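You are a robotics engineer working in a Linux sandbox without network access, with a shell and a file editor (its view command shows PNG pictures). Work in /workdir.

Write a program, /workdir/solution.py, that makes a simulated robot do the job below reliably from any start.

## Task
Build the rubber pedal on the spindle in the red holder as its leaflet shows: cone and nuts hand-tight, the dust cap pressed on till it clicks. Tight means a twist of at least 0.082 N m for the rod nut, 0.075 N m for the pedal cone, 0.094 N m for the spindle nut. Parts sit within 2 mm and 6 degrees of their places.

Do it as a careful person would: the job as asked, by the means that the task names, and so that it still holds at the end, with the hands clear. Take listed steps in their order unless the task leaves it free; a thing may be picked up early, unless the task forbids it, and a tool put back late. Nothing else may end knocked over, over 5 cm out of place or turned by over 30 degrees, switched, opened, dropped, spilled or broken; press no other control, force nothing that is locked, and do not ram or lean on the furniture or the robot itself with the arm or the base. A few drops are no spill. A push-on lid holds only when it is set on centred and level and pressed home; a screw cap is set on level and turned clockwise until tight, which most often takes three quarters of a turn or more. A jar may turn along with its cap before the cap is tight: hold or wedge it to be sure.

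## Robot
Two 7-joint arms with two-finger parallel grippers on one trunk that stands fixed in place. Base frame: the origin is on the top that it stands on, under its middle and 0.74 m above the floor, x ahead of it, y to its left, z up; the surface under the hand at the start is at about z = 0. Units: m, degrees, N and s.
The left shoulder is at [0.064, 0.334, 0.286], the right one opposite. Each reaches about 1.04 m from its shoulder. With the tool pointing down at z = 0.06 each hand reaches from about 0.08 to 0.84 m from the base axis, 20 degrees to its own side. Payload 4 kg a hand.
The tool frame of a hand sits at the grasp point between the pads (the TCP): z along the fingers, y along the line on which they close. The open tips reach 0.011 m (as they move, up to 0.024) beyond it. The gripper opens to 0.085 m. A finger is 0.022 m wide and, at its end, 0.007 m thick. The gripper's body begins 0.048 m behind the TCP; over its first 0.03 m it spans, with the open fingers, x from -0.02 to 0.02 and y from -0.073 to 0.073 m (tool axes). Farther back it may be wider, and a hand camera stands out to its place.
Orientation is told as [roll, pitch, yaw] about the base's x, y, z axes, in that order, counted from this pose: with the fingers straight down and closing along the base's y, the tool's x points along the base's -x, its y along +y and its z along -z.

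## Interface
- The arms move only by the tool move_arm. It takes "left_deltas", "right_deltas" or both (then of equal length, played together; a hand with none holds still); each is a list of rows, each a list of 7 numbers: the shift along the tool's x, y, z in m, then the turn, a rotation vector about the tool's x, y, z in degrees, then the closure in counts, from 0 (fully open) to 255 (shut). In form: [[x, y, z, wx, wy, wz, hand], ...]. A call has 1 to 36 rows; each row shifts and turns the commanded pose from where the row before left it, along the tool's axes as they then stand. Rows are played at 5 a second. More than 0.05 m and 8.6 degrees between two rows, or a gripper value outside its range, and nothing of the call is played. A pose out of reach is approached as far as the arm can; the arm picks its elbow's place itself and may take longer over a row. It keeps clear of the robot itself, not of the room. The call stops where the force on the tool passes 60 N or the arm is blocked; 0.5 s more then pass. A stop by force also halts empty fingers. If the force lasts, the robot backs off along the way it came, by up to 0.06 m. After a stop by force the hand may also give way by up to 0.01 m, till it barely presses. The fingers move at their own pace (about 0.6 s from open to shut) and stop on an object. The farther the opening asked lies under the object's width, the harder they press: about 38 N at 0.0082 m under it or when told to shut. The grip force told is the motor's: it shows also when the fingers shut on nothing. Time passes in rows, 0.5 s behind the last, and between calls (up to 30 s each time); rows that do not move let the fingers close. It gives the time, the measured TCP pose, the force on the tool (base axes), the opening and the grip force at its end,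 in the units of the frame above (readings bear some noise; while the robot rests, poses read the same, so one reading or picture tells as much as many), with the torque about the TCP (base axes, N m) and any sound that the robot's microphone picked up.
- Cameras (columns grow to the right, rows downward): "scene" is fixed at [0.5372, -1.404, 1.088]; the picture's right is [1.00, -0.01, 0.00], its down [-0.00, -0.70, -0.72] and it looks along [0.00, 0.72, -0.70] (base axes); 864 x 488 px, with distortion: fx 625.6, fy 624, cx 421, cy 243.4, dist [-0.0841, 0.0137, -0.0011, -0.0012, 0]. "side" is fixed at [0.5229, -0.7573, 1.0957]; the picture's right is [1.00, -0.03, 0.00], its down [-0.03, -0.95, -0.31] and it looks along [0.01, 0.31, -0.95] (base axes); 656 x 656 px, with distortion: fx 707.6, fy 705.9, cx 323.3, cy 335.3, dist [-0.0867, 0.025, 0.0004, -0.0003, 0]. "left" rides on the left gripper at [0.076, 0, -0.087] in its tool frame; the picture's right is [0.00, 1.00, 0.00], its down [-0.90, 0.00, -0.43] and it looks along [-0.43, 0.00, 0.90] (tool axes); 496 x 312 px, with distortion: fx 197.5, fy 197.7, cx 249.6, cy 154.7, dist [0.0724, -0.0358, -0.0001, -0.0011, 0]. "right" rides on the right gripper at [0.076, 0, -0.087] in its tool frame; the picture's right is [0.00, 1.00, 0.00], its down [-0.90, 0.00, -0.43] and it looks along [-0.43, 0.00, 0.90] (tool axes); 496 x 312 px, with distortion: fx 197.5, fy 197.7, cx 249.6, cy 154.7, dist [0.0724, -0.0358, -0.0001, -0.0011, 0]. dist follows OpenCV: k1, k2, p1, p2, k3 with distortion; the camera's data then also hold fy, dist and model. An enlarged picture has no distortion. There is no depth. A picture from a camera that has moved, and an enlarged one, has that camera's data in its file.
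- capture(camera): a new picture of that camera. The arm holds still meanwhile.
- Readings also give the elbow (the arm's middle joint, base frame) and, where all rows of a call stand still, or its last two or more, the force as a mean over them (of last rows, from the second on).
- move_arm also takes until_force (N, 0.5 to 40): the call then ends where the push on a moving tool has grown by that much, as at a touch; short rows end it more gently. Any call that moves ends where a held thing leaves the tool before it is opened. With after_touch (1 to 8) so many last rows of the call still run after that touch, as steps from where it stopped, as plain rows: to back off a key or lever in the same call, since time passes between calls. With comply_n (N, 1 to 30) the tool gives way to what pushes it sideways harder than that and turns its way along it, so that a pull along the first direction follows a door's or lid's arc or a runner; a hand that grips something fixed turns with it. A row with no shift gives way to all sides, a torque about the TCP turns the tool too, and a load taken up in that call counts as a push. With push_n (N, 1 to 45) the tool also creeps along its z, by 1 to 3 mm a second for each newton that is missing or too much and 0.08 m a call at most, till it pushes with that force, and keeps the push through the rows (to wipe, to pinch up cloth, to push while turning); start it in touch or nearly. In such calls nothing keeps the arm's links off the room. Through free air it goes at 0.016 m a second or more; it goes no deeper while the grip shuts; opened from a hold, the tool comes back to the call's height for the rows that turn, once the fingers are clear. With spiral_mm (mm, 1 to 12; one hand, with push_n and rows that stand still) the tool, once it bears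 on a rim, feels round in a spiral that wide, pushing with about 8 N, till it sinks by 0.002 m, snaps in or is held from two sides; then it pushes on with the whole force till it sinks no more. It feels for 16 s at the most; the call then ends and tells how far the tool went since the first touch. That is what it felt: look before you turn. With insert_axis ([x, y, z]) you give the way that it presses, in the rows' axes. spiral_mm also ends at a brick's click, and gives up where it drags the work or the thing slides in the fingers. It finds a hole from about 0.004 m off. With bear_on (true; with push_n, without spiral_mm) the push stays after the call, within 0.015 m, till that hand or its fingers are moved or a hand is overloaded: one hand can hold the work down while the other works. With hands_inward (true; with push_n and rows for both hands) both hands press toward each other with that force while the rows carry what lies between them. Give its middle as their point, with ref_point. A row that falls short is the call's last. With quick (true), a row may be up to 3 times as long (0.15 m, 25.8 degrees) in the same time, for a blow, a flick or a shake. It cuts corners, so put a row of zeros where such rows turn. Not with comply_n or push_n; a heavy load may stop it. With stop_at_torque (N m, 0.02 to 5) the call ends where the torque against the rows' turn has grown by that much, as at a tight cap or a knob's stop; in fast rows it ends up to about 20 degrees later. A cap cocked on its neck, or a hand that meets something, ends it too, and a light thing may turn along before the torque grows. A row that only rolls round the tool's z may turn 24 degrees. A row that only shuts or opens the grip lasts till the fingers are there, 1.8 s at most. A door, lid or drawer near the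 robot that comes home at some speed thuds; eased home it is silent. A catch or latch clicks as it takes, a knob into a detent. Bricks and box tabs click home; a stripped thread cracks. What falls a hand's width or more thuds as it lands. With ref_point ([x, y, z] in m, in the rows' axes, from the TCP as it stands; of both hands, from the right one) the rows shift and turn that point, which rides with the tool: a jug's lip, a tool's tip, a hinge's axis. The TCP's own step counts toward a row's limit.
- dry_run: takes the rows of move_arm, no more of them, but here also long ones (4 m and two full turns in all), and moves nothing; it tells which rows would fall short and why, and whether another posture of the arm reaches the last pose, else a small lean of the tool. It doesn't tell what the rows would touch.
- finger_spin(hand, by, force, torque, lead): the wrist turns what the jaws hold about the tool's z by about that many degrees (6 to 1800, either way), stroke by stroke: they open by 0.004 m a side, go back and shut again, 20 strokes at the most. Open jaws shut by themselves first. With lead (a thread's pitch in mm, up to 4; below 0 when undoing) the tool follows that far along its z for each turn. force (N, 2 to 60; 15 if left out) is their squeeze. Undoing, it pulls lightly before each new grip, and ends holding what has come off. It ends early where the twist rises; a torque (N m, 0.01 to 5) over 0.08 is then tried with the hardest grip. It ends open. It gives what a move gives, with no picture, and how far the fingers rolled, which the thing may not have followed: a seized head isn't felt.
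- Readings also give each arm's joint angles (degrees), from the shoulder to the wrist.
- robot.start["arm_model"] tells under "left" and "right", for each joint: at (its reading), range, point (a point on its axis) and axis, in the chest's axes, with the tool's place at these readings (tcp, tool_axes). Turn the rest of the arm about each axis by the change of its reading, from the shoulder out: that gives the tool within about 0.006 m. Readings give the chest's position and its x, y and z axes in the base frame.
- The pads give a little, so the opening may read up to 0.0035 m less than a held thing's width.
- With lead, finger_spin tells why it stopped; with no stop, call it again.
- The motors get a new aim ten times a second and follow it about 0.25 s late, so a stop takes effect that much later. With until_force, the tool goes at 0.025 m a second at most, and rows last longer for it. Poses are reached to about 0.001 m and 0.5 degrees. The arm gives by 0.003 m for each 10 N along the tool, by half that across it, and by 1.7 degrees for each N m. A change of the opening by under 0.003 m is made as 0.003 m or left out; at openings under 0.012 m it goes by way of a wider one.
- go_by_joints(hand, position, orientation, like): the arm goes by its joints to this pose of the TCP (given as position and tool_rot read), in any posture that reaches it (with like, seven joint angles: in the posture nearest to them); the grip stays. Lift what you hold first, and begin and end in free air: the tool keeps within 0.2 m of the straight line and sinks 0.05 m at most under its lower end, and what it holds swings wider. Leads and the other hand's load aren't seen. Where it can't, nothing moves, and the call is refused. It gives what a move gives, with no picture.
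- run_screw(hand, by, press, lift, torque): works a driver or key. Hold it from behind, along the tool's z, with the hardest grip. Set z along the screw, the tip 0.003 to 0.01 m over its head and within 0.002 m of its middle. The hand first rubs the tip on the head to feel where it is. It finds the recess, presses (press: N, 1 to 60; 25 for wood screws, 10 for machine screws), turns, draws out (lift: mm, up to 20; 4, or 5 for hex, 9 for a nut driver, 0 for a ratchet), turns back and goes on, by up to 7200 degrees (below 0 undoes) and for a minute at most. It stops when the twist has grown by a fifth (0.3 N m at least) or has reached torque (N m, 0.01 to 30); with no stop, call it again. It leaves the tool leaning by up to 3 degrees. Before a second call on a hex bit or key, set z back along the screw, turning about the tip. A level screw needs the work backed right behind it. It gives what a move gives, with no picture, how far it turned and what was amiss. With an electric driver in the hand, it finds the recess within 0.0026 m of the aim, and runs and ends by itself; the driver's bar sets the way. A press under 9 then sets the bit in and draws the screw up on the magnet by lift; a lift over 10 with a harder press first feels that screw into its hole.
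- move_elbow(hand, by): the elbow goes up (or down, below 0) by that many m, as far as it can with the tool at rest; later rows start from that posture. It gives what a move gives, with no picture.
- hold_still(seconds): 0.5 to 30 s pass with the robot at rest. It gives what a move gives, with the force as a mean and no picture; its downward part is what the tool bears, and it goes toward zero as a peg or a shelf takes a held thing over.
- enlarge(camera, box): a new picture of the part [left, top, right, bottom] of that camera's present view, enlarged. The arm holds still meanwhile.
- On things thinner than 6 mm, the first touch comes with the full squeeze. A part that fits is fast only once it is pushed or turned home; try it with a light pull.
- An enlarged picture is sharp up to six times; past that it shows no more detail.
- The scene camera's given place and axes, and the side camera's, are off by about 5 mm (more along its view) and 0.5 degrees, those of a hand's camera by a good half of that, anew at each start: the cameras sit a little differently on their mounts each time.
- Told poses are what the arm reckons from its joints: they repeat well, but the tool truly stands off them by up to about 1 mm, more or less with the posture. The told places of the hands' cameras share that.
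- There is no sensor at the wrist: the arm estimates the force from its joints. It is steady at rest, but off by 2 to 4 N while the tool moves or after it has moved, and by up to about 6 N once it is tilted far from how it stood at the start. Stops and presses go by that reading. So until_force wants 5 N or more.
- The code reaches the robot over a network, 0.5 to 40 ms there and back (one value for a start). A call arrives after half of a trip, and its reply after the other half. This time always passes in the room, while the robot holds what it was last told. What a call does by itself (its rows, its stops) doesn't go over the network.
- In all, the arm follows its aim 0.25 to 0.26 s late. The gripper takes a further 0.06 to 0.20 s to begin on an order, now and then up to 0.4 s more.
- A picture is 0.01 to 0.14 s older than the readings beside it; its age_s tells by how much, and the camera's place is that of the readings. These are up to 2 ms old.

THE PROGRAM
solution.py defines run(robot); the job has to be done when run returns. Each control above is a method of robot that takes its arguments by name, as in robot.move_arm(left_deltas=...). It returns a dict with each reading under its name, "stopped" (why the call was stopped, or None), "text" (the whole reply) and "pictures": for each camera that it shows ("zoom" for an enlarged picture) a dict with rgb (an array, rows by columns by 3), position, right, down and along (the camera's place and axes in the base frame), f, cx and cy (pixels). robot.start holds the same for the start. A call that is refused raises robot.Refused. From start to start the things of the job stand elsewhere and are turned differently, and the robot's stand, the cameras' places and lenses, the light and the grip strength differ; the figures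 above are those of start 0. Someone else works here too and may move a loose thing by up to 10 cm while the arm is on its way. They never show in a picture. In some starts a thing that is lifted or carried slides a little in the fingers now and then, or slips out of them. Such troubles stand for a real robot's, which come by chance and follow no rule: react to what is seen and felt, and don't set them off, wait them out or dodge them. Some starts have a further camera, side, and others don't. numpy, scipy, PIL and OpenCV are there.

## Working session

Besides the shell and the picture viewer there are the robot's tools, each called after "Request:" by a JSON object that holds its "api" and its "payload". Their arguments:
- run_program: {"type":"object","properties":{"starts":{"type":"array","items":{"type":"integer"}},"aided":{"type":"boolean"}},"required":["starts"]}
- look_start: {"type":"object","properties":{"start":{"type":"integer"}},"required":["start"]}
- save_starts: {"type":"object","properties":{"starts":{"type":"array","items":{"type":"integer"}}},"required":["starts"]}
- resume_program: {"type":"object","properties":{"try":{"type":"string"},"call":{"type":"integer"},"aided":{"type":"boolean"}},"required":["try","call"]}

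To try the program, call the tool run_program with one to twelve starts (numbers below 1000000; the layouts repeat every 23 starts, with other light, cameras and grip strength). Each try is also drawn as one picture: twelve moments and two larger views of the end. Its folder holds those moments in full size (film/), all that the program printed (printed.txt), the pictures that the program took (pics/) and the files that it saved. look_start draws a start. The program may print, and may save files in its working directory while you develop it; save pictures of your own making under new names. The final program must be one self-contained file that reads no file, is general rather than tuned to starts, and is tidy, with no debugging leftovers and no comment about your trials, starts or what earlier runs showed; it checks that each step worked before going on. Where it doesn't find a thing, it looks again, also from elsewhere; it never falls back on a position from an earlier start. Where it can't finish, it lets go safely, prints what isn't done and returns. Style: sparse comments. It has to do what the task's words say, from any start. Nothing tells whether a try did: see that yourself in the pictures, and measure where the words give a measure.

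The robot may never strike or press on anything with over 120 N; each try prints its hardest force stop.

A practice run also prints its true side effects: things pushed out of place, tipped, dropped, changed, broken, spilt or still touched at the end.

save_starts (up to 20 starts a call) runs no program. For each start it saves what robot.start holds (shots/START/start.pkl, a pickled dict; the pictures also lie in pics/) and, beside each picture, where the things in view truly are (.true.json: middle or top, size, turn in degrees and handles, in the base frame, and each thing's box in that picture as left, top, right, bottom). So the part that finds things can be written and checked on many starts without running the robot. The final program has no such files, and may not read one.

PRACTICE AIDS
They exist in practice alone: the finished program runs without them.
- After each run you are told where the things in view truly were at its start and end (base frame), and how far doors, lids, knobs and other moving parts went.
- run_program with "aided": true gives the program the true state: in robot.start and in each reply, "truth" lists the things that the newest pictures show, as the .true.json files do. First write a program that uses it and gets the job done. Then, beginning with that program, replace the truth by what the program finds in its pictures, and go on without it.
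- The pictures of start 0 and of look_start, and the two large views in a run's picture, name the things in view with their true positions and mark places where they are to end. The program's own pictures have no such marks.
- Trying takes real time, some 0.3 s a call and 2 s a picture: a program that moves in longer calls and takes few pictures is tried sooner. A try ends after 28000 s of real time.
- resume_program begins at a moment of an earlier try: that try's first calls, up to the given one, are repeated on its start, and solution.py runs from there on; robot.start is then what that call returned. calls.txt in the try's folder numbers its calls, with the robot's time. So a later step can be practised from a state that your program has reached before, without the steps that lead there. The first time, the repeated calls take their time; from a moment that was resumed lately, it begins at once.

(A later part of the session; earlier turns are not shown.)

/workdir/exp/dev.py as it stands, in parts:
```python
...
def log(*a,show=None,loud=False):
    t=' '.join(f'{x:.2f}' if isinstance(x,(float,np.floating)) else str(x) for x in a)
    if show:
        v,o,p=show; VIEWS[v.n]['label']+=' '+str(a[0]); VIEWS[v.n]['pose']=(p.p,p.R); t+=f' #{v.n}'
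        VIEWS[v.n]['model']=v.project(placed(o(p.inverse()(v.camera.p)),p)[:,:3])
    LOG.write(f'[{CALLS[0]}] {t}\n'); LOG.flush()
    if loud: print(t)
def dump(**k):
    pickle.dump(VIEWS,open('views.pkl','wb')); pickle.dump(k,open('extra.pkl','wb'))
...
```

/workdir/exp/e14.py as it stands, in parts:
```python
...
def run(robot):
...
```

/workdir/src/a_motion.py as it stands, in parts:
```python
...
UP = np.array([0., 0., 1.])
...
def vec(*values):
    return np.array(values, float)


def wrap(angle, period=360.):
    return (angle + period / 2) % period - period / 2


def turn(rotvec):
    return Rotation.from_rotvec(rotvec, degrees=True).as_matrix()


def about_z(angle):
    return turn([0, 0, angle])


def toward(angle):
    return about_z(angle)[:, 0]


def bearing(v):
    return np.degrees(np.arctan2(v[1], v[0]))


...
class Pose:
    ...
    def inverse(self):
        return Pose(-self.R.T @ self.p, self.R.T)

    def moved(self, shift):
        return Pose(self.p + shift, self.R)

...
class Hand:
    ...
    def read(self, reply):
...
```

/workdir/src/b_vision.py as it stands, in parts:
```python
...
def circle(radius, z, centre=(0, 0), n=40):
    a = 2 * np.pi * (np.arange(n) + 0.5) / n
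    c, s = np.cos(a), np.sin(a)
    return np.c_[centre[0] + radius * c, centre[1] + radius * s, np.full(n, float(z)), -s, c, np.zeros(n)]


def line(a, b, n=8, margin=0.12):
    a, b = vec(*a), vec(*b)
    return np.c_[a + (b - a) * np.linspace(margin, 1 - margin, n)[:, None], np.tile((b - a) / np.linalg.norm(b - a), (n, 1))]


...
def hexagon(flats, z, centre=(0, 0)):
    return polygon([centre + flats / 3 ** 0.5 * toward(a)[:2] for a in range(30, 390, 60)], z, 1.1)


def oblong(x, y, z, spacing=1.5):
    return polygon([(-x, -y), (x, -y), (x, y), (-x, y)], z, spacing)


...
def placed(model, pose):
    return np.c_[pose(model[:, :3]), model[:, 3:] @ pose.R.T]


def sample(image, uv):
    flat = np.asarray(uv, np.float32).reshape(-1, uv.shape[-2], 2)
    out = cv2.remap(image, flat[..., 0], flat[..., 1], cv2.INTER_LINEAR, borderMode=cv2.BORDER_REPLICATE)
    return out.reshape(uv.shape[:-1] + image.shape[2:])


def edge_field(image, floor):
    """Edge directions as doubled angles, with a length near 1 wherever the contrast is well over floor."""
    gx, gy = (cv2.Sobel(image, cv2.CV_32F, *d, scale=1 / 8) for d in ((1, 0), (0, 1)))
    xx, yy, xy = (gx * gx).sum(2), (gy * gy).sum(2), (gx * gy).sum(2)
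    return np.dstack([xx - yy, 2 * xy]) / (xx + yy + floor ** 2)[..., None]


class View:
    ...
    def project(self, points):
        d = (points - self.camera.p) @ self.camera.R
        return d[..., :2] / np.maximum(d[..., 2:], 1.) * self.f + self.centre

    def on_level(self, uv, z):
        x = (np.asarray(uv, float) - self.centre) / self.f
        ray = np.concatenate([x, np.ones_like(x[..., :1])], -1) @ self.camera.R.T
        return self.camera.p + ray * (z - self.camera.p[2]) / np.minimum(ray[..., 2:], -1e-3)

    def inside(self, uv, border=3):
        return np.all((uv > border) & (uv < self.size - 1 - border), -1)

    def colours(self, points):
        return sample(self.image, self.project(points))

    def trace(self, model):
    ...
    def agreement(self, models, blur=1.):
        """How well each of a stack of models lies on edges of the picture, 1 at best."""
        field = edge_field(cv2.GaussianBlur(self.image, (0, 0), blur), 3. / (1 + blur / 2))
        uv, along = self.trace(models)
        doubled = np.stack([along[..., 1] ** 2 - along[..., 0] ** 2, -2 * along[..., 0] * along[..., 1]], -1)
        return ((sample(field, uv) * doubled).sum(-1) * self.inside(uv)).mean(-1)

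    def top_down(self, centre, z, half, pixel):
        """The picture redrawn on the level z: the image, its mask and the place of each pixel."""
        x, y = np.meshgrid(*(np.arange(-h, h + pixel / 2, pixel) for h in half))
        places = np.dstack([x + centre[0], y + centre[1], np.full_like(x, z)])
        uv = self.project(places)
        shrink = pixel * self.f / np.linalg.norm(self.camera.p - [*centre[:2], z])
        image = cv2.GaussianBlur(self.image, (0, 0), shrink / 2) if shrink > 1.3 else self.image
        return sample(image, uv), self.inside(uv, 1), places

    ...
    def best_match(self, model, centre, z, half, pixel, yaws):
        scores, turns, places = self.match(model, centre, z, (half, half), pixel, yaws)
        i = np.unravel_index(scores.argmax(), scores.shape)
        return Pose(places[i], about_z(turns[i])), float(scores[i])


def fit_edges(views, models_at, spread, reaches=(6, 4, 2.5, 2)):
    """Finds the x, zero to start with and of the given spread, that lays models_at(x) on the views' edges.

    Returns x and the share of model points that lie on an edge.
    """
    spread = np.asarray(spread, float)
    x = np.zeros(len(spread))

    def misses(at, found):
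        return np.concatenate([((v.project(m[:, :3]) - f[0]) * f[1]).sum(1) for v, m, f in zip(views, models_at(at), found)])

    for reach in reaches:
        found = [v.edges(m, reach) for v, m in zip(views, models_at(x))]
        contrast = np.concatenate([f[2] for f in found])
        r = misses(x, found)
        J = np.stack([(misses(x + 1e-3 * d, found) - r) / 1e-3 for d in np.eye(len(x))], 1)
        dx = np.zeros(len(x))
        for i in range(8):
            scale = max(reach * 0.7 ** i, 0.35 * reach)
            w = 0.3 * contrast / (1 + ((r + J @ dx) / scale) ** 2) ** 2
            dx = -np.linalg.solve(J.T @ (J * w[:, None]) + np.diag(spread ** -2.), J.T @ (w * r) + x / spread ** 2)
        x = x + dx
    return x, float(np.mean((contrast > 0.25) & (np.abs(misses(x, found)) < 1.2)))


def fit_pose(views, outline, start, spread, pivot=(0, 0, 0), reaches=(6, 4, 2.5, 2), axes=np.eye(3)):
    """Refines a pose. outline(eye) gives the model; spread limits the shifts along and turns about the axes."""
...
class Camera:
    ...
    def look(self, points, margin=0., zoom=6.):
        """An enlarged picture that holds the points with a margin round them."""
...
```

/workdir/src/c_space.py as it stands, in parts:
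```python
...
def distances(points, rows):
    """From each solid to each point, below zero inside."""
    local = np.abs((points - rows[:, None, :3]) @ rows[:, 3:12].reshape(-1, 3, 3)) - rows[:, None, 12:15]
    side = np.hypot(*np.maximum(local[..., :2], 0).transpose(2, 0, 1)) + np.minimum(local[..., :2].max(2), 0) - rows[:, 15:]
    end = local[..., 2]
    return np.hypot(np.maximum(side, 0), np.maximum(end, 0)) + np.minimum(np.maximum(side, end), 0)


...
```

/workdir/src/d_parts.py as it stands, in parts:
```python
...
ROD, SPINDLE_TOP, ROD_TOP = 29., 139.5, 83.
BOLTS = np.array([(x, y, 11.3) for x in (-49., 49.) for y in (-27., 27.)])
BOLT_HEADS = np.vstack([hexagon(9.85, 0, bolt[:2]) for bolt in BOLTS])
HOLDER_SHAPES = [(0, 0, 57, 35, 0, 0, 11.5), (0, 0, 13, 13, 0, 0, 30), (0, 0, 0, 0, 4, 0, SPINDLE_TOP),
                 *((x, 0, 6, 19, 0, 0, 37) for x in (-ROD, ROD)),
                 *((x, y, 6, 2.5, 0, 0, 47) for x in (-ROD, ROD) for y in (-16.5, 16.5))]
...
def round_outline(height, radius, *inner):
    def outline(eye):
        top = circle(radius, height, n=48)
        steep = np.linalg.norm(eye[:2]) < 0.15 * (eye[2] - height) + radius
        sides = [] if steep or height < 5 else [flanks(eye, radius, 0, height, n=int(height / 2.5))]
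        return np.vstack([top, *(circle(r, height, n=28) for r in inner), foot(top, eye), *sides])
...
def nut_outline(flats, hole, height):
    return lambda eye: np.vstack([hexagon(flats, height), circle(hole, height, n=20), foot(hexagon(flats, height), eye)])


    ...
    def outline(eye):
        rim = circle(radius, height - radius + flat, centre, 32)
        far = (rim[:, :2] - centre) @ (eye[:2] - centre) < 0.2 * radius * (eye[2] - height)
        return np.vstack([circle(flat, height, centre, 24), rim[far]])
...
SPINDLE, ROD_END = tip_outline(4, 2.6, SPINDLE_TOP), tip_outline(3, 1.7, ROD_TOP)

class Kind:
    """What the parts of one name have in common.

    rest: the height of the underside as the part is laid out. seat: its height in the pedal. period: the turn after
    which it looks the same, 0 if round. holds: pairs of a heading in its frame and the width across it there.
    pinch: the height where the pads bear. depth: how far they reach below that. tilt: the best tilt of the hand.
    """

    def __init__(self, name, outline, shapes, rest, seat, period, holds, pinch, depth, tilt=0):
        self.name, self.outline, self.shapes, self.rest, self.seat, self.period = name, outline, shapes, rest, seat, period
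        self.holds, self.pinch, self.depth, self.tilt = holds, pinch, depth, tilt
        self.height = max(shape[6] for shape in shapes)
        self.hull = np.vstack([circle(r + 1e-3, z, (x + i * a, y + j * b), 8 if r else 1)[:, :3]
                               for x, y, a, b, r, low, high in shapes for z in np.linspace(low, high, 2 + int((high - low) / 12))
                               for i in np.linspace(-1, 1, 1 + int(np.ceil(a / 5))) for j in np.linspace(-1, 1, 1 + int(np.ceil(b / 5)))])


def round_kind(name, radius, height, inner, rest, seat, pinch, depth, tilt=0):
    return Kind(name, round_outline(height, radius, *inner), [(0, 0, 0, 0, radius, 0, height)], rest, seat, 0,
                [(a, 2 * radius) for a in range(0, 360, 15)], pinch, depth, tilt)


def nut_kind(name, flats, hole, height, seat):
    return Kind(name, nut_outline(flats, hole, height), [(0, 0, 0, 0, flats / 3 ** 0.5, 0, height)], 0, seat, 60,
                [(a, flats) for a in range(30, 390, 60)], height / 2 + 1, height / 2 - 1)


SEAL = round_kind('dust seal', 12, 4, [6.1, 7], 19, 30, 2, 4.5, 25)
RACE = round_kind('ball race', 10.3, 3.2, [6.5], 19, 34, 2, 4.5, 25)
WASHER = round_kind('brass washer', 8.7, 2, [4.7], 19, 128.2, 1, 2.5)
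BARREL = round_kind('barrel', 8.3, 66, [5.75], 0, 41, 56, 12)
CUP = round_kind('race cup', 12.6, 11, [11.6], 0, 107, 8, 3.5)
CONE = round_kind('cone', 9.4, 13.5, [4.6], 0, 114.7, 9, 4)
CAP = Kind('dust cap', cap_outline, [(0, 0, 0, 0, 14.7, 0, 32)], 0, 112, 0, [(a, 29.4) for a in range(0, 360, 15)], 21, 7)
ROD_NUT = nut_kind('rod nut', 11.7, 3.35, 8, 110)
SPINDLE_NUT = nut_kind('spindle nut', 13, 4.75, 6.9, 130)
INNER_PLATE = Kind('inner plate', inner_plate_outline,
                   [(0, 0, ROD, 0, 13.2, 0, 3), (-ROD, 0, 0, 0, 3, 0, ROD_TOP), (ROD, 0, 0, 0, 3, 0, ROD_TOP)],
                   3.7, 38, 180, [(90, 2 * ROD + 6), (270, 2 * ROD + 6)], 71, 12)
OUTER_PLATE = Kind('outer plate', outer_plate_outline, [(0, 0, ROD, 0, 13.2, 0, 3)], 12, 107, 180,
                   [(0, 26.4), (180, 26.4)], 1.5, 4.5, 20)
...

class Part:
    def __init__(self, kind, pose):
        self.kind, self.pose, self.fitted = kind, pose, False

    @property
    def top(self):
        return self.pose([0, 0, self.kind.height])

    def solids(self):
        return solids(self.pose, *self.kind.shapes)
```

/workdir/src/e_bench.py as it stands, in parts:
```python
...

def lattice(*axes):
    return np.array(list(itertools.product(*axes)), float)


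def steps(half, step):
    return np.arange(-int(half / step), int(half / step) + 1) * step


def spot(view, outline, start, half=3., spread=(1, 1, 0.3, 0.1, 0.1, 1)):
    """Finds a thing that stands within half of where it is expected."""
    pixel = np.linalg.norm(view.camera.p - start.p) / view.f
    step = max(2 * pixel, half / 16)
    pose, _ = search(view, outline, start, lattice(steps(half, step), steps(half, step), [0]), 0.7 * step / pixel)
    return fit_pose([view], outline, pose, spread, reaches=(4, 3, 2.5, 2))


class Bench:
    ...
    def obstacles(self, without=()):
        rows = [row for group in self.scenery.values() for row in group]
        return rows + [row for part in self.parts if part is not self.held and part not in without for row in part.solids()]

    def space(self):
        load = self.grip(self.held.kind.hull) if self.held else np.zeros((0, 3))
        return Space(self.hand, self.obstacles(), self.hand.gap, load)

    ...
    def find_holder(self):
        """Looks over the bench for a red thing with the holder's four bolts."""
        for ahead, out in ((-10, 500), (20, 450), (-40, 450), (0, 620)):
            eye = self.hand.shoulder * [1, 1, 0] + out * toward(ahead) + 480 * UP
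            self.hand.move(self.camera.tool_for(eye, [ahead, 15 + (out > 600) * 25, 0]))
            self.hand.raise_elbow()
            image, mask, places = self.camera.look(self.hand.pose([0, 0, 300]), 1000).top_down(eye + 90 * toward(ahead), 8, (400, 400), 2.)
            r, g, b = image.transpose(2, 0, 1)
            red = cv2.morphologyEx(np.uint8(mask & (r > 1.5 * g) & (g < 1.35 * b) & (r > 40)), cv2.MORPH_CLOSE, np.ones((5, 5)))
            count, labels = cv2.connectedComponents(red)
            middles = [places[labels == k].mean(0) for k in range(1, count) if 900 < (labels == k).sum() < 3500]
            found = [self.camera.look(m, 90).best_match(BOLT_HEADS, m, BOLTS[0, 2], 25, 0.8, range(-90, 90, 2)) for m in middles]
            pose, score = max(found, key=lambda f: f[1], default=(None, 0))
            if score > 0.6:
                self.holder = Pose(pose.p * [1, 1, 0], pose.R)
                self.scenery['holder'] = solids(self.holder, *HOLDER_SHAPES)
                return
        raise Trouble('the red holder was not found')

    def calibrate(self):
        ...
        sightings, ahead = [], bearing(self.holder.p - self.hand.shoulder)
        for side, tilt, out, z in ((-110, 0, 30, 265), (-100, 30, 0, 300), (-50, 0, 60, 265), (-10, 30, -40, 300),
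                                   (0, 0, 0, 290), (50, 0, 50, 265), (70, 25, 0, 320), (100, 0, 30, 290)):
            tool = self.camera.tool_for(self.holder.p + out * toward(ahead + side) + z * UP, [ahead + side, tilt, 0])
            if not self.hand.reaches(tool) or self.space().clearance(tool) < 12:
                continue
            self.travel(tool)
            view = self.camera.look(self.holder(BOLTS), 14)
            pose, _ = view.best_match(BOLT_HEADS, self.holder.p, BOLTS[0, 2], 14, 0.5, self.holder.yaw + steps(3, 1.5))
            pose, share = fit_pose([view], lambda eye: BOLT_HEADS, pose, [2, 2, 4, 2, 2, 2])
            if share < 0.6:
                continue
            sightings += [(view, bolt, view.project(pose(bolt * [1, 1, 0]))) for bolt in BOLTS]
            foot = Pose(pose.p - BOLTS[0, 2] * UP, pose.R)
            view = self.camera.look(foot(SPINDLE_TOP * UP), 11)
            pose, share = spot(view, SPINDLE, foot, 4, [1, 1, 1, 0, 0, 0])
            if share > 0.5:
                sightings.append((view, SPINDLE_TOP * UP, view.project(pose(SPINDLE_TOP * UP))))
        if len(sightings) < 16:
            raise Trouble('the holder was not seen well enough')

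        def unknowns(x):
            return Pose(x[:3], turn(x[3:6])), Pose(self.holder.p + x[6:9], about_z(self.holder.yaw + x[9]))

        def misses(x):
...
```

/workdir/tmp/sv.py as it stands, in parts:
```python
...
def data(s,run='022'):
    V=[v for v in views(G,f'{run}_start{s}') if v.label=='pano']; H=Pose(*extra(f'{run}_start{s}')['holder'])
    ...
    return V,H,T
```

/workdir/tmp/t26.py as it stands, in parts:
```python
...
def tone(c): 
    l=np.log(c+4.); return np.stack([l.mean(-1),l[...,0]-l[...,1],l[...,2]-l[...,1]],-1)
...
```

```bash
cd /workdir && python3 - <<'E'
s=open('src/b_vision.py').read()
a=s.index("    def top_down("); b=s.index("def fit_edges")
s=s[:a]+'''    def top_down(self, frame, half, pixel):
        """The picture redrawn on the frame's level: the image, its mask and the place of each pixel."""
        x, y = np.meshgrid(*(steps(h, pixel) for h in half))
        places = frame(np.dstack([x, y, 0 * x]))
        uv = self.project(places)
        shrink = pixel * self.f / np.linalg.norm(self.camera.p - frame.p)
        image = cv2.GaussianBlur(self.image, (0, 0), shrink / 2) if shrink > 1.3 else self.image
        return sample(image, uv), self.inside(uv, 1), places

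    def matches(self, model, frame, half, pixel, yaws, count=1):
        """The poses near the frame at which the top of the model lies best on edges, each with its score."""
        top = model[model[:, 2] == model[0, 2]]
        n = int(np.ceil(np.linalg.norm(top[:, :2], axis=1).max() / pixel))
        image, mask, places = self.top_down(frame.moved(top[0, 2] * UP), np.add(half, n * pixel), pixel)
        field = np.float32(edge_field(cv2.GaussianBlur(image, (0, 0), 0.6), 2.5) * mask[..., None])
        scores = []
        for yaw in yaws:
            m = placed(top, Pose([0, 0, 0], about_z(yaw)))
            stencil = np.zeros((2 * n + 1, 2 * n + 1, 2), np.float32)
            cell = np.round(m[:, :2] / pixel).astype(int) + n
            np.add.at(stencil, (cell[:, 1], cell[:, 0]), np.c_[m[:, 4] ** 2 - m[:, 3] ** 2, -2 * m[:, 3] * m[:, 4]])
            scores.append(cv2.matchTemplate(field, stencil, cv2.TM_CCORR) / len(m))
        best, turns = np.max(scores, 0), np.argmax(scores, 0)
        peaks = sorted(zip(*np.nonzero((best == cv2.dilate(best, np.ones((n, n)))) & (best >= min(0.15, best.max())))), key=lambda i: -best[i])
        return [(Pose(places[i + n, j + n] - top[0, 2] * UP, frame.R @ about_z(yaws[turns[i, j]])), float(best[i, j]))
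                for i, j in peaks[:count]]


'''+s[b:]
s=s.replace('''    def colours(self, points):
        return sample(self.image, self.project(points))
''','''    def tones(self, points):
        return tone(sample(self.image, self.project(points)))
''')
s=s.replace('''def edge_field(''','''def tone(rgb):
    """The logarithms of the brightness, and of red and of blue over green."""
    r, g, b = np.moveaxis(np.log(rgb + 4.), -1, 0)
    return np.stack([(r + g + b) / 3, r - g, b - g], -1)


def edge_field(''')
open('src/b_vision.py','w').write(s)

s=open('src/e_bench.py').read()
a=s.index("def lattice"); b=s.index("def spot")
lat=s[a:b]; s=s[:a]+s[b:]
s=s.replace(".top_down(eye + 90 * toward(ahead), 8, (400, 400), 2.)",".top_down(below, (400, 400), 2.)")
s=s.replace("            image, mask, places = self.camera.look(self.hand","            below = Pose(eye * [1, 1, 0] + 90 * toward(ahead))\n            image, mask, places = self.camera.look(self.hand")
s=s.replace("self.camera.look(m, 90).best_match(BOLT_HEADS, m, BOLTS[0, 2], 25, 0.8, range(-90, 90, 2)) for m in middles]","self.camera.look(m, 90).matches(BOLT_HEADS, Pose(m), (25, 25), 0.8, steps(90, 2))[0] for m in middles]")
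s=s.replace("                self.holder = Pose(pose.p * [1, 1, 0], pose.R)\n","                outward = pose.R[:, 1] @ (pose.p - self.hand.shoulder) > 0\n                self.holder = Pose(pose.p, pose.R @ about_z(0 if outward else 180))\n")
s=s.replace("""            pose, _ = view.best_match(BOLT_HEADS, self.holder.p, BOLTS[0, 2], 14, 0.5, self.holder.yaw + steps(3, 1.5))
            pose, share = fit_pose([view], lambda eye: BOLT_HEADS, pose, [2, 2, 4, 2, 2, 2])
            if share < 0.6:
                continue
            sightings += [(view, bolt, view.project(pose(bolt * [1, 1, 0]))) for bolt in BOLTS]
            foot = Pose(pose.p - BOLTS[0, 2] * UP, pose.R)
            view = self.camera.look(foot(SPINDLE_TOP * UP), 11)
            pose, share = spot(view, SPINDLE, foot, 4, [1, 1, 1, 0, 0, 0])
""","""            pose, _ = view.matches(BOLT_HEADS, self.holder, (14, 14), 0.5, steps(3, 1.5))[0]
            pose, share = fit_pose([view], lambda eye: BOLT_HEADS, pose, [2, 2, 4, 2, 2, 2], BOLTS.mean(0))
            if share < 0.6:
                continue
            sightings += [(view, bolt, view.project(pose(bolt))) for bolt in BOLTS]
            foot = Pose(pose.p, self.holder.R)
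            view = self.camera.look(foot(SPINDLE_TOP * UP), 11)
            pose, share = spot(view, SPINDLE, foot, 4, [1, 1, 1, 0, 0, 0])
""")
open('src/e_bench.py','w').write(s)
s=open('src/a_motion.py').read()
s=s.replace("def wrap(",lat+"def wrap(",1)
open('src/a_motion.py','w').write(s)

s=open('src/d_parts.py').read()
s=s.replace("hexagon(9.85, 0, bolt[:2])","hexagon(9.85, bolt[2], bolt[:2])")
a=s.index("class Kind:"); b=s.index("class Part:")
s=s[:a]+'''class Kind:
    """What the parts of one name have in common.

    face: points on its top, and tone: their tone less the bench's. rest: the height of the underside as the part is
    laid out. period: the turn after which it looks the same, 0 if round. holds: pairs of a heading in its frame and the
    width across it there. pinch: the height where the pads bear. depth: how far they reach below that.
    """

    def __init__(self, name, outline, shapes, face, tone, rest, period, holds, pinch, depth):
        self.name, self.outline, self.shapes, self.face, self.tone = name, outline, shapes, face[:, :3], tone
        self.rest, self.period, self.holds, self.pinch, self.depth = rest, period, holds, pinch, depth
        self.height = max(shape[6] for shape in shapes)
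        self.hull = np.vstack([circle(r + 1e-3, z, (x + i * a, y + j * b), 8 if r else 1)[:, :3]
                               for x, y, a, b, r, low, high in shapes for z in np.linspace(low, high, 2 + int((high - low) / 12))
                               for i in np.linspace(-1, 1, 1 + int(np.ceil(a / 5))) for j in np.linspace(-1, 1, 1 + int(np.ceil(b / 5)))])


def round_kind(name, radius, height, inner, tone, rest, pinch, depth, outline=None):
    return Kind(name, outline or round_outline(height, radius, *inner), [(0, 0, 0, 0, radius, 0, height)],
                circle((radius + inner[-1]) / 2, height), tone, rest, 0, [(a, 2 * radius) for a in range(0, 360, 15)], pinch, depth)


def nut_kind(name, flats, hole, height, tone):
    return Kind(name, nut_outline(flats, hole, height), [(0, 0, 0, 0, flats / 3 ** 0.5, 0, height)],
                circle((flats / 2 + hole) / 2 + 0.2, height), tone, 0, 60, [(a, flats) for a in range(30, 390, 60)], height / 2 + 1, height / 2 - 1)


STEEL, BLACK = (0.35, 0.23, 0.12), (-0.55, 0.2, 0.16)
SEAL = round_kind('dust seal', 12, 4, [6.1, 7], (0.07, 0.85, -0.52), 19, 2, 4.5)
RACE = round_kind('ball race', 10.3, 3.2, [6.5], (0.18, 0.38, -0.19), 19, 2, 4.5)
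WASHER = round_kind('brass washer', 8.7, 2, [4.7], (0, 0.47, -0.8), 19, 1, 2.5)
BARREL = round_kind('barrel', 8.3, 66, [5.75], STEEL, 0, 56, 12)
CUP = round_kind('race cup', 12.6, 11, [11.6], (-0.27, 0.68, -0.34), 0, 8, 3.5)
CONE = round_kind('cone', 9.4, 13.5, [4.6], BLACK, 0, 9, 4)
CAP = round_kind('dust cap', 14.7, 32, [0], STEEL, 0, 21, 7, cap_outline)
ROD_NUT = nut_kind('rod nut', 11.7, 3.35, 8, STEEL)
SPINDLE_NUT = nut_kind('spindle nut', 13, 4.75, 6.9, BLACK)
INNER_PLATE = Kind('inner plate', inner_plate_outline,
                   [(0, 0, ROD, 0, 13.2, 0, 3), (-ROD, 0, 0, 0, 3, 0, ROD_TOP), (ROD, 0, 0, 0, 3, 0, ROD_TOP)],
                   oblong(20, 9, 3, 5), STEEL, 3.7, 180, [(90, 2 * ROD + 6), (270, 2 * ROD + 6)], 71, 12)
OUTER_PLATE = Kind('outer plate', outer_plate_outline, [(0, 0, ROD, 0, 13.2, 0, 3)],
                   oblong(20, 11, 3, 5), STEEL, 12, 180, [(0, 26.4), (180, 26.4)], 1.5, 4.5)
BLOCK = Kind('tread block', block_outline, [(0.5, 0, 12.5, 12, 0, 0, 66)],
             oblong(4.7, 9, 66, 3), BLACK, 0, 360, [(0, 24), (180, 24)], 56, 12)
REFLECTOR = Kind('reflector', reflector_outline, [(0, 0, 1.7, 7.3, 0, 0, 50.5)], oblong(0.5, 6, 50.3), (0.24, 0.63, -0.58),
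                 5, 180, [(0, 14.7), (180, 14.7), (90, 3.4), (270, 3.4)], 45, 7)
KIT = {SEAL: 1, RACE: 2, INNER_PLATE: 1, BARREL: 1, BLOCK: 2, REFLECTOR: 2, OUTER_PLATE: 1, ROD_NUT: 2, CUP: 1, CONE: 1,
       WASHER: 1, SPINDLE_NUT: 1, CAP: 1}


'''+s[b:]
open('src/d_parts.py','w').write(s)
E
cat > src/f_finding.py <<'E'


# The leaflet is an A3 board that leans back by 30 degrees; its frame is in the middle of its lower edge.

SLOPE = Pose([0, 0, 3], turn([-30, 0, 0]))


def leaflet_rim(margin):
    x, z = 210 + margin, -margin
    return SLOPE(np.vstack([line((-x, 0, z), (x, 0, z), 30, 0.02), *(line((s * x, 0, 0), (s * x, 0, 150), 10, 0.05) for s in (-1, 1))])[:, :3])


def leaflet_solids(pose):
    return solids(pose @ SLOPE, (0, 2, 211, 4, 0, -2, 298)) + solids(pose, *((0, 152 - y, 211, y, 0, 0, 250 - 1.7 * 2 * y) for y in (15, 30, 45, 60)))


class Finder(Bench):
    """Finds the leaflet and the loose parts."""

    def greenness(self, view, points):
        return np.exp(-0.5 * (((view.tones(points) - self.green)[..., 1:] / 0.09) ** 2).sum(-1))

    def likeness(self, view, kind, pose):
        off = np.median(view.tones(pose(kind.face)), 0) - self.green - kind.tone
        return np.exp(-0.5 * ((off / [0.5, 0.13, 0.2]) ** 2).sum())

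    def find_leaflet(self, views):
        ring = self.holder(np.vstack([circle(radius, 0)[:, :3] for radius in (80, 100, 120)]))
        self.green = np.median(np.vstack([view.tones(ring)[view.inside(view.project(ring))] for view in views]), 0)
        best = vec(0, 180, 0)
        for half, step in (((150, 100, 30), (15, 10, 3)), ((16, 12, 4), (2, 2, 1))):
            options = best + lattice(*map(steps, half, step))
            poses = [self.holder @ Pose([u, v, 0], about_z(yaw)) for u, v, yaw in options]
            inner, outer = (np.array([pose(rim) for pose in poses]) for rim in (leaflet_rim(-step[1]), leaflet_rim(step[1])))
            scores = sum(((self.greenness(view, outer) - self.greenness(view, inner))
                          * view.inside(view.project(inner)) * view.inside(view.project(outer))).mean(1) for view in views)
            best = options[scores.argmax()]
        log('leaflet', best, scores.max())
        self.leaflet = poses[scores.argmax()]
        self.scenery['leaflet'] = leaflet_solids(self.leaflet)

    def merit(self, views, kind, pose):
        """Refines the pose in each view that shows it; returns the best, and how sure the best two are of the part."""
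        found = []
        for view in views:
            if view.inside(view.project(pose(kind.face)), 8).all() and not self.hidden(pose(kind.face[:1]), view.camera.p, self.parts).any():
                seen, share = fit_pose([view], kind.outline, pose, [1, 1, 0.1, 0, 0, 3 * bool(kind.period)], reaches=(3, 2))
                model = placed(kind.outline(seen.inverse()(view.camera.p)), seen)
                found.append((seen, view.agreement(model, 0.5) * self.likeness(view, kind, seen)))
        found = sorted(found, key=lambda f: -f[1])[:2] or [(pose, 0.)]
        return found[0][0], 0.7 * found[0][1] + 0.3 * found[-1][1] * (0.8 if len(found) == 1 else 1)

    def candidates(self, views, kind):
        """The places in the panoramas that look like the part, the likeliest first."""
        model = kind.outline(400 * UP)
        size = np.linalg.norm(model[:, :2], axis=1).max()
        pixel = np.clip(size / 20, 0.6, 1.5)
        yaws = np.arange(0, kind.period or 1, min(12, 130 * pixel / size))
        found = []
        for view in views:
            near, far = view.on_level(view.size * [[0.5, 1], [0.5, 0]], model[0, 2])
            frame = Pose((near + far) / 2 * [1, 1, 0] + (self.holder.p[2] + kind.rest) * UP, about_z(bearing(far - near)))
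            peaks = view.matches(model, frame, (np.linalg.norm(far - near) / 2, 380), pixel, yaws, 60)
            peaks = [(pose, score * self.likeness(view, kind, pose)) for pose, score in peaks]
            peaks = [peak for peak in peaks if peak[1] > 0.1 and not self.hidden(peak[0](kind.face[:1]), view.camera.p, self.parts).any()]
            found += [self.merit(views, kind, pose) for pose, _ in sorted(peaks, key=lambda peak: -peak[1])[:5]]
        return sorted(found, key=lambda f: -f[1])
E
python3 - <<'E'
s=open('/workdir/src/e_bench.py').read()
s=s.replace("    def space(self):",'''    def hidden(self, points, eye, without=()):
        """Which of the points lie behind something as seen from the eye."""
        sight = (eye - points) / np.linalg.norm(eye - points, axis=1, keepdims=True)
        rays = points[:, None] + sight[:, None] * np.arange(2, min(260, np.linalg.norm(eye - points[0])), 2.5)[:, None]
        rows = np.array(self.obstacles(without))
        rows = rows[distances(rays.mean(0), rows).min(1) < np.linalg.norm(np.ptp(points, axis=0)) + 3]
        return (distances(rays.reshape(-1, 3), rows) < 0).any(0).reshape(len(points), -1).any(1)

    def space(self):''')
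open('/workdir/src/e_bench.py','w').write(s)
E
cat > tmp/t27.py <<'E'
from tmp.sv import *
import sys
cv2.setNumThreads(1)
def job_for(H):
    j=Finder.__new__(Finder); j.holder=H; j.parts=[]; j.held=None; j.scenery={'holder':solids(H,*HOLDER_SHAPES)}; return j
if __name__=='__main__':
  G['log']=lambda *a,**k:print(*a,end=' ')
  for s in eval(sys.argv[1]):
    V,H,T=data(s); j=job_for(H); t=time.time(); j.find_leaflet(V); out=[]; res={}
    for kind,n in KIT.items():
        C=j.candidates(V,kind); res[kind.name]=[(p.p,p.yaw,m) for p,m in C]
        tr=[p for p in T if p.kind is kind]
        if kind is CAP: tr=[Part(CAP,C[0][0])]
        tm=[max([(m,wrap(c.yaw-p.pose.yaw,kind.period or 1)) for c,m in C if np.linalg.norm((c.p-p.pose.p)[:2])<4],default=(0,0)) for p in tr]
        fm=max([(m,c) for c,m in C if all(np.linalg.norm((c.p-p.pose.p)[:2])>8 for p in tr)],default=(0,H),key=lambda o:o[0])
        w=min(tm)[0]
        out.append(f'{kind.name[:7]} {w:.2f}/{fm[0]:.2f}'+(f'@{H.inverse()(fm[1].p)[:2].round()}' if fm[0]>w-0.12 else '')+(' YAW' if max(abs(x[1]) for x in tm)>8 else ''))
    print(s,f'{time.time()-t:.0f}s',' | '.join(out)); pickle.dump(res,open(f'tmp/cand{s}.pkl','wb'))
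E
(./py tmp/t27.py "[1,2,3]" > tmp/o1.txt 2>&1 &  ./py tmp/t27.py "[4,5,6]" > tmp/o2.txt 2>&1; wait); cat tmp/o1.txt tmp/o2.txt
```

```text
leaflet [-68. 134.   0.] 1.3240937 1 87s dust se 0.96/0.60 | ball ra 0.56/0.29 | inner p 0.91/0.58 | barrel 0.81/0.36 | tread b 0.73/0.20 | reflect 0.51/0.00 | outer p 0.91/0.54 | rod nut 0.83/0.52 | race cu 0.92/0.57 | cone 0.84/0.36 | brass w 0.83/0.00 | spindle 0.77/0.46 | dust ca 0.90/0.65
leaflet [ -7. 154.   0.] 1.7164282 2 47s dust se 0.95/0.46 | ball ra 0.55/0.29 | inner p 0.91/0.62 | barrel 0.70/0.49 | tread b 0.80/0.24 | reflect 0.58/0.08 | outer p 0.92/0.57 | rod nut 0.84/0.59 | race cu 0.66/0.68@[-211. -135.] | cone 0.82/0.32 | brass w 0.88/0.00 | spindle 0.66/0.46 | dust ca 0.84/0.69
leaflet [ 84. 124.   0.] 1.4781144 3 46s dust se 0.96/0.46 | ball ra 0.56/0.30 | inner p 0.91/0.62 | barrel 0.76/0.40 | tread b 0.81/0.22 | reflect 0.47/0.05 | outer p 0.93/0.43 | rod nut 0.65/0.45 | race cu 0.87/0.66 | cone 0.85/0.36 | brass w 0.81/0.00 | spindle 0.79/0.41 | dust ca 0.86/0.60
leaflet [  2. 132.   2.] 1.3645715 4 86s dust se 0.96/0.49 | ball ra 0.55/0.28 | inner p 0.92/0.68 | barrel 0.76/0.48 | tread b 0.82/0.22 | reflect 0.59/0.00 | outer p 0.95/0.43 | rod nut 0.66/0.49 | race cu 0.92/0.70 | cone 0.81/0.30 | brass w 0.83/0.00 | spindle 0.67/0.50 | dust ca 0.81/0.63
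leaflet [ 26. 156.  -1.] 1.6507418 5 47s dust se 0.96/0.60 | ball ra 0.58/0.32 | inner p 0.90/0.71 | barrel 0.66/0.37 | tread b 0.68/0.24 | reflect 0.55/0.00 | outer p 0.93/0.48 | rod nut 0.70/0.49 | race cu 0.91/0.66 | cone 0.84/0.25 | brass w 0.81/0.00 | spindle 0.75/0.50 | dust ca 0.85/0.65
leaflet [ 43. 134.   0.] 1.4866558 6 48s dust se 0.92/0.44 | ball ra 0.65/0.34 | inner p 0.90/0.63 | barrel 0.62/0.25 | tread b 0.83/0.24 | reflect 0.51/0.08 | outer p 0.94/0.47 | rod nut 0.69/0.52 | race cu 0.91/0.63 | cone 0.87/0.29 | brass w 0.86/0.00 | spindle 0.81/0.49 | dust ca 0.81/0.63
```

```bash
cd /workdir && cat > tmp/t28.py <<'E'
from tmp.t27 import *
import cProfile,pstats
V,H,T=data(2); j=job_for(H)
def f():
    j.find_leaflet(V)
    for kind in KIT: j.candidates(V,kind)
cProfile.run('f()','tmp/prof'); pstats.Stats('tmp/prof').sort_stats('cumtime').print_stats(16)
E
./py tmp/t28.py | cut -c1-130 | tail -22
```

```text
   Ordered by: cumulative time
   List reduced from 235 to 16 due to restriction <16>

   ncalls  tottime  percall  cumtime  percall filename:lineno(function)
        1    0.000    0.000   47.824   47.824 {built-in method builtins.exec}
        1    0.000    0.000   47.824   47.824 <string>:1(<module>)
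        1    0.001    0.001   47.824   47.824 /workdir/tmp/t28.py:4(f)
       13    0.040    0.003   47.021    3.617 <string>:869(candidates)
      349    0.016    0.000   23.448    0.067 <string>:858(merit)
       91    0.215    0.002   22.971    0.252 <string>:336(matches)
      910    2.164    0.002   21.860    0.024 <string>:266(edge_field)
      819    0.026    0.000   21.149    0.026 <string>:320(agreement)
    72918   18.941    0.000   18.941    0.000 {method 'reduce' of 'numpy.ufunc' objects}
    22123    0.012    0.000   17.976    0.001 {method 'sum' of 'numpy.ndarray' objects}
     1183   16.474    0.014   16.474    0.014 {matchTemplate}
       91    0.017    0.000    2.786    0.031 <string>:327(top_down)
      819    0.007    0.000    1.647    0.002 <string>:380(fit_pose)
     2730    0.004    0.000    1.497    0.001 <string>:268(<genexpr>)
     1820    1.493    0.001    1.493    0.001 {Sobel}
```

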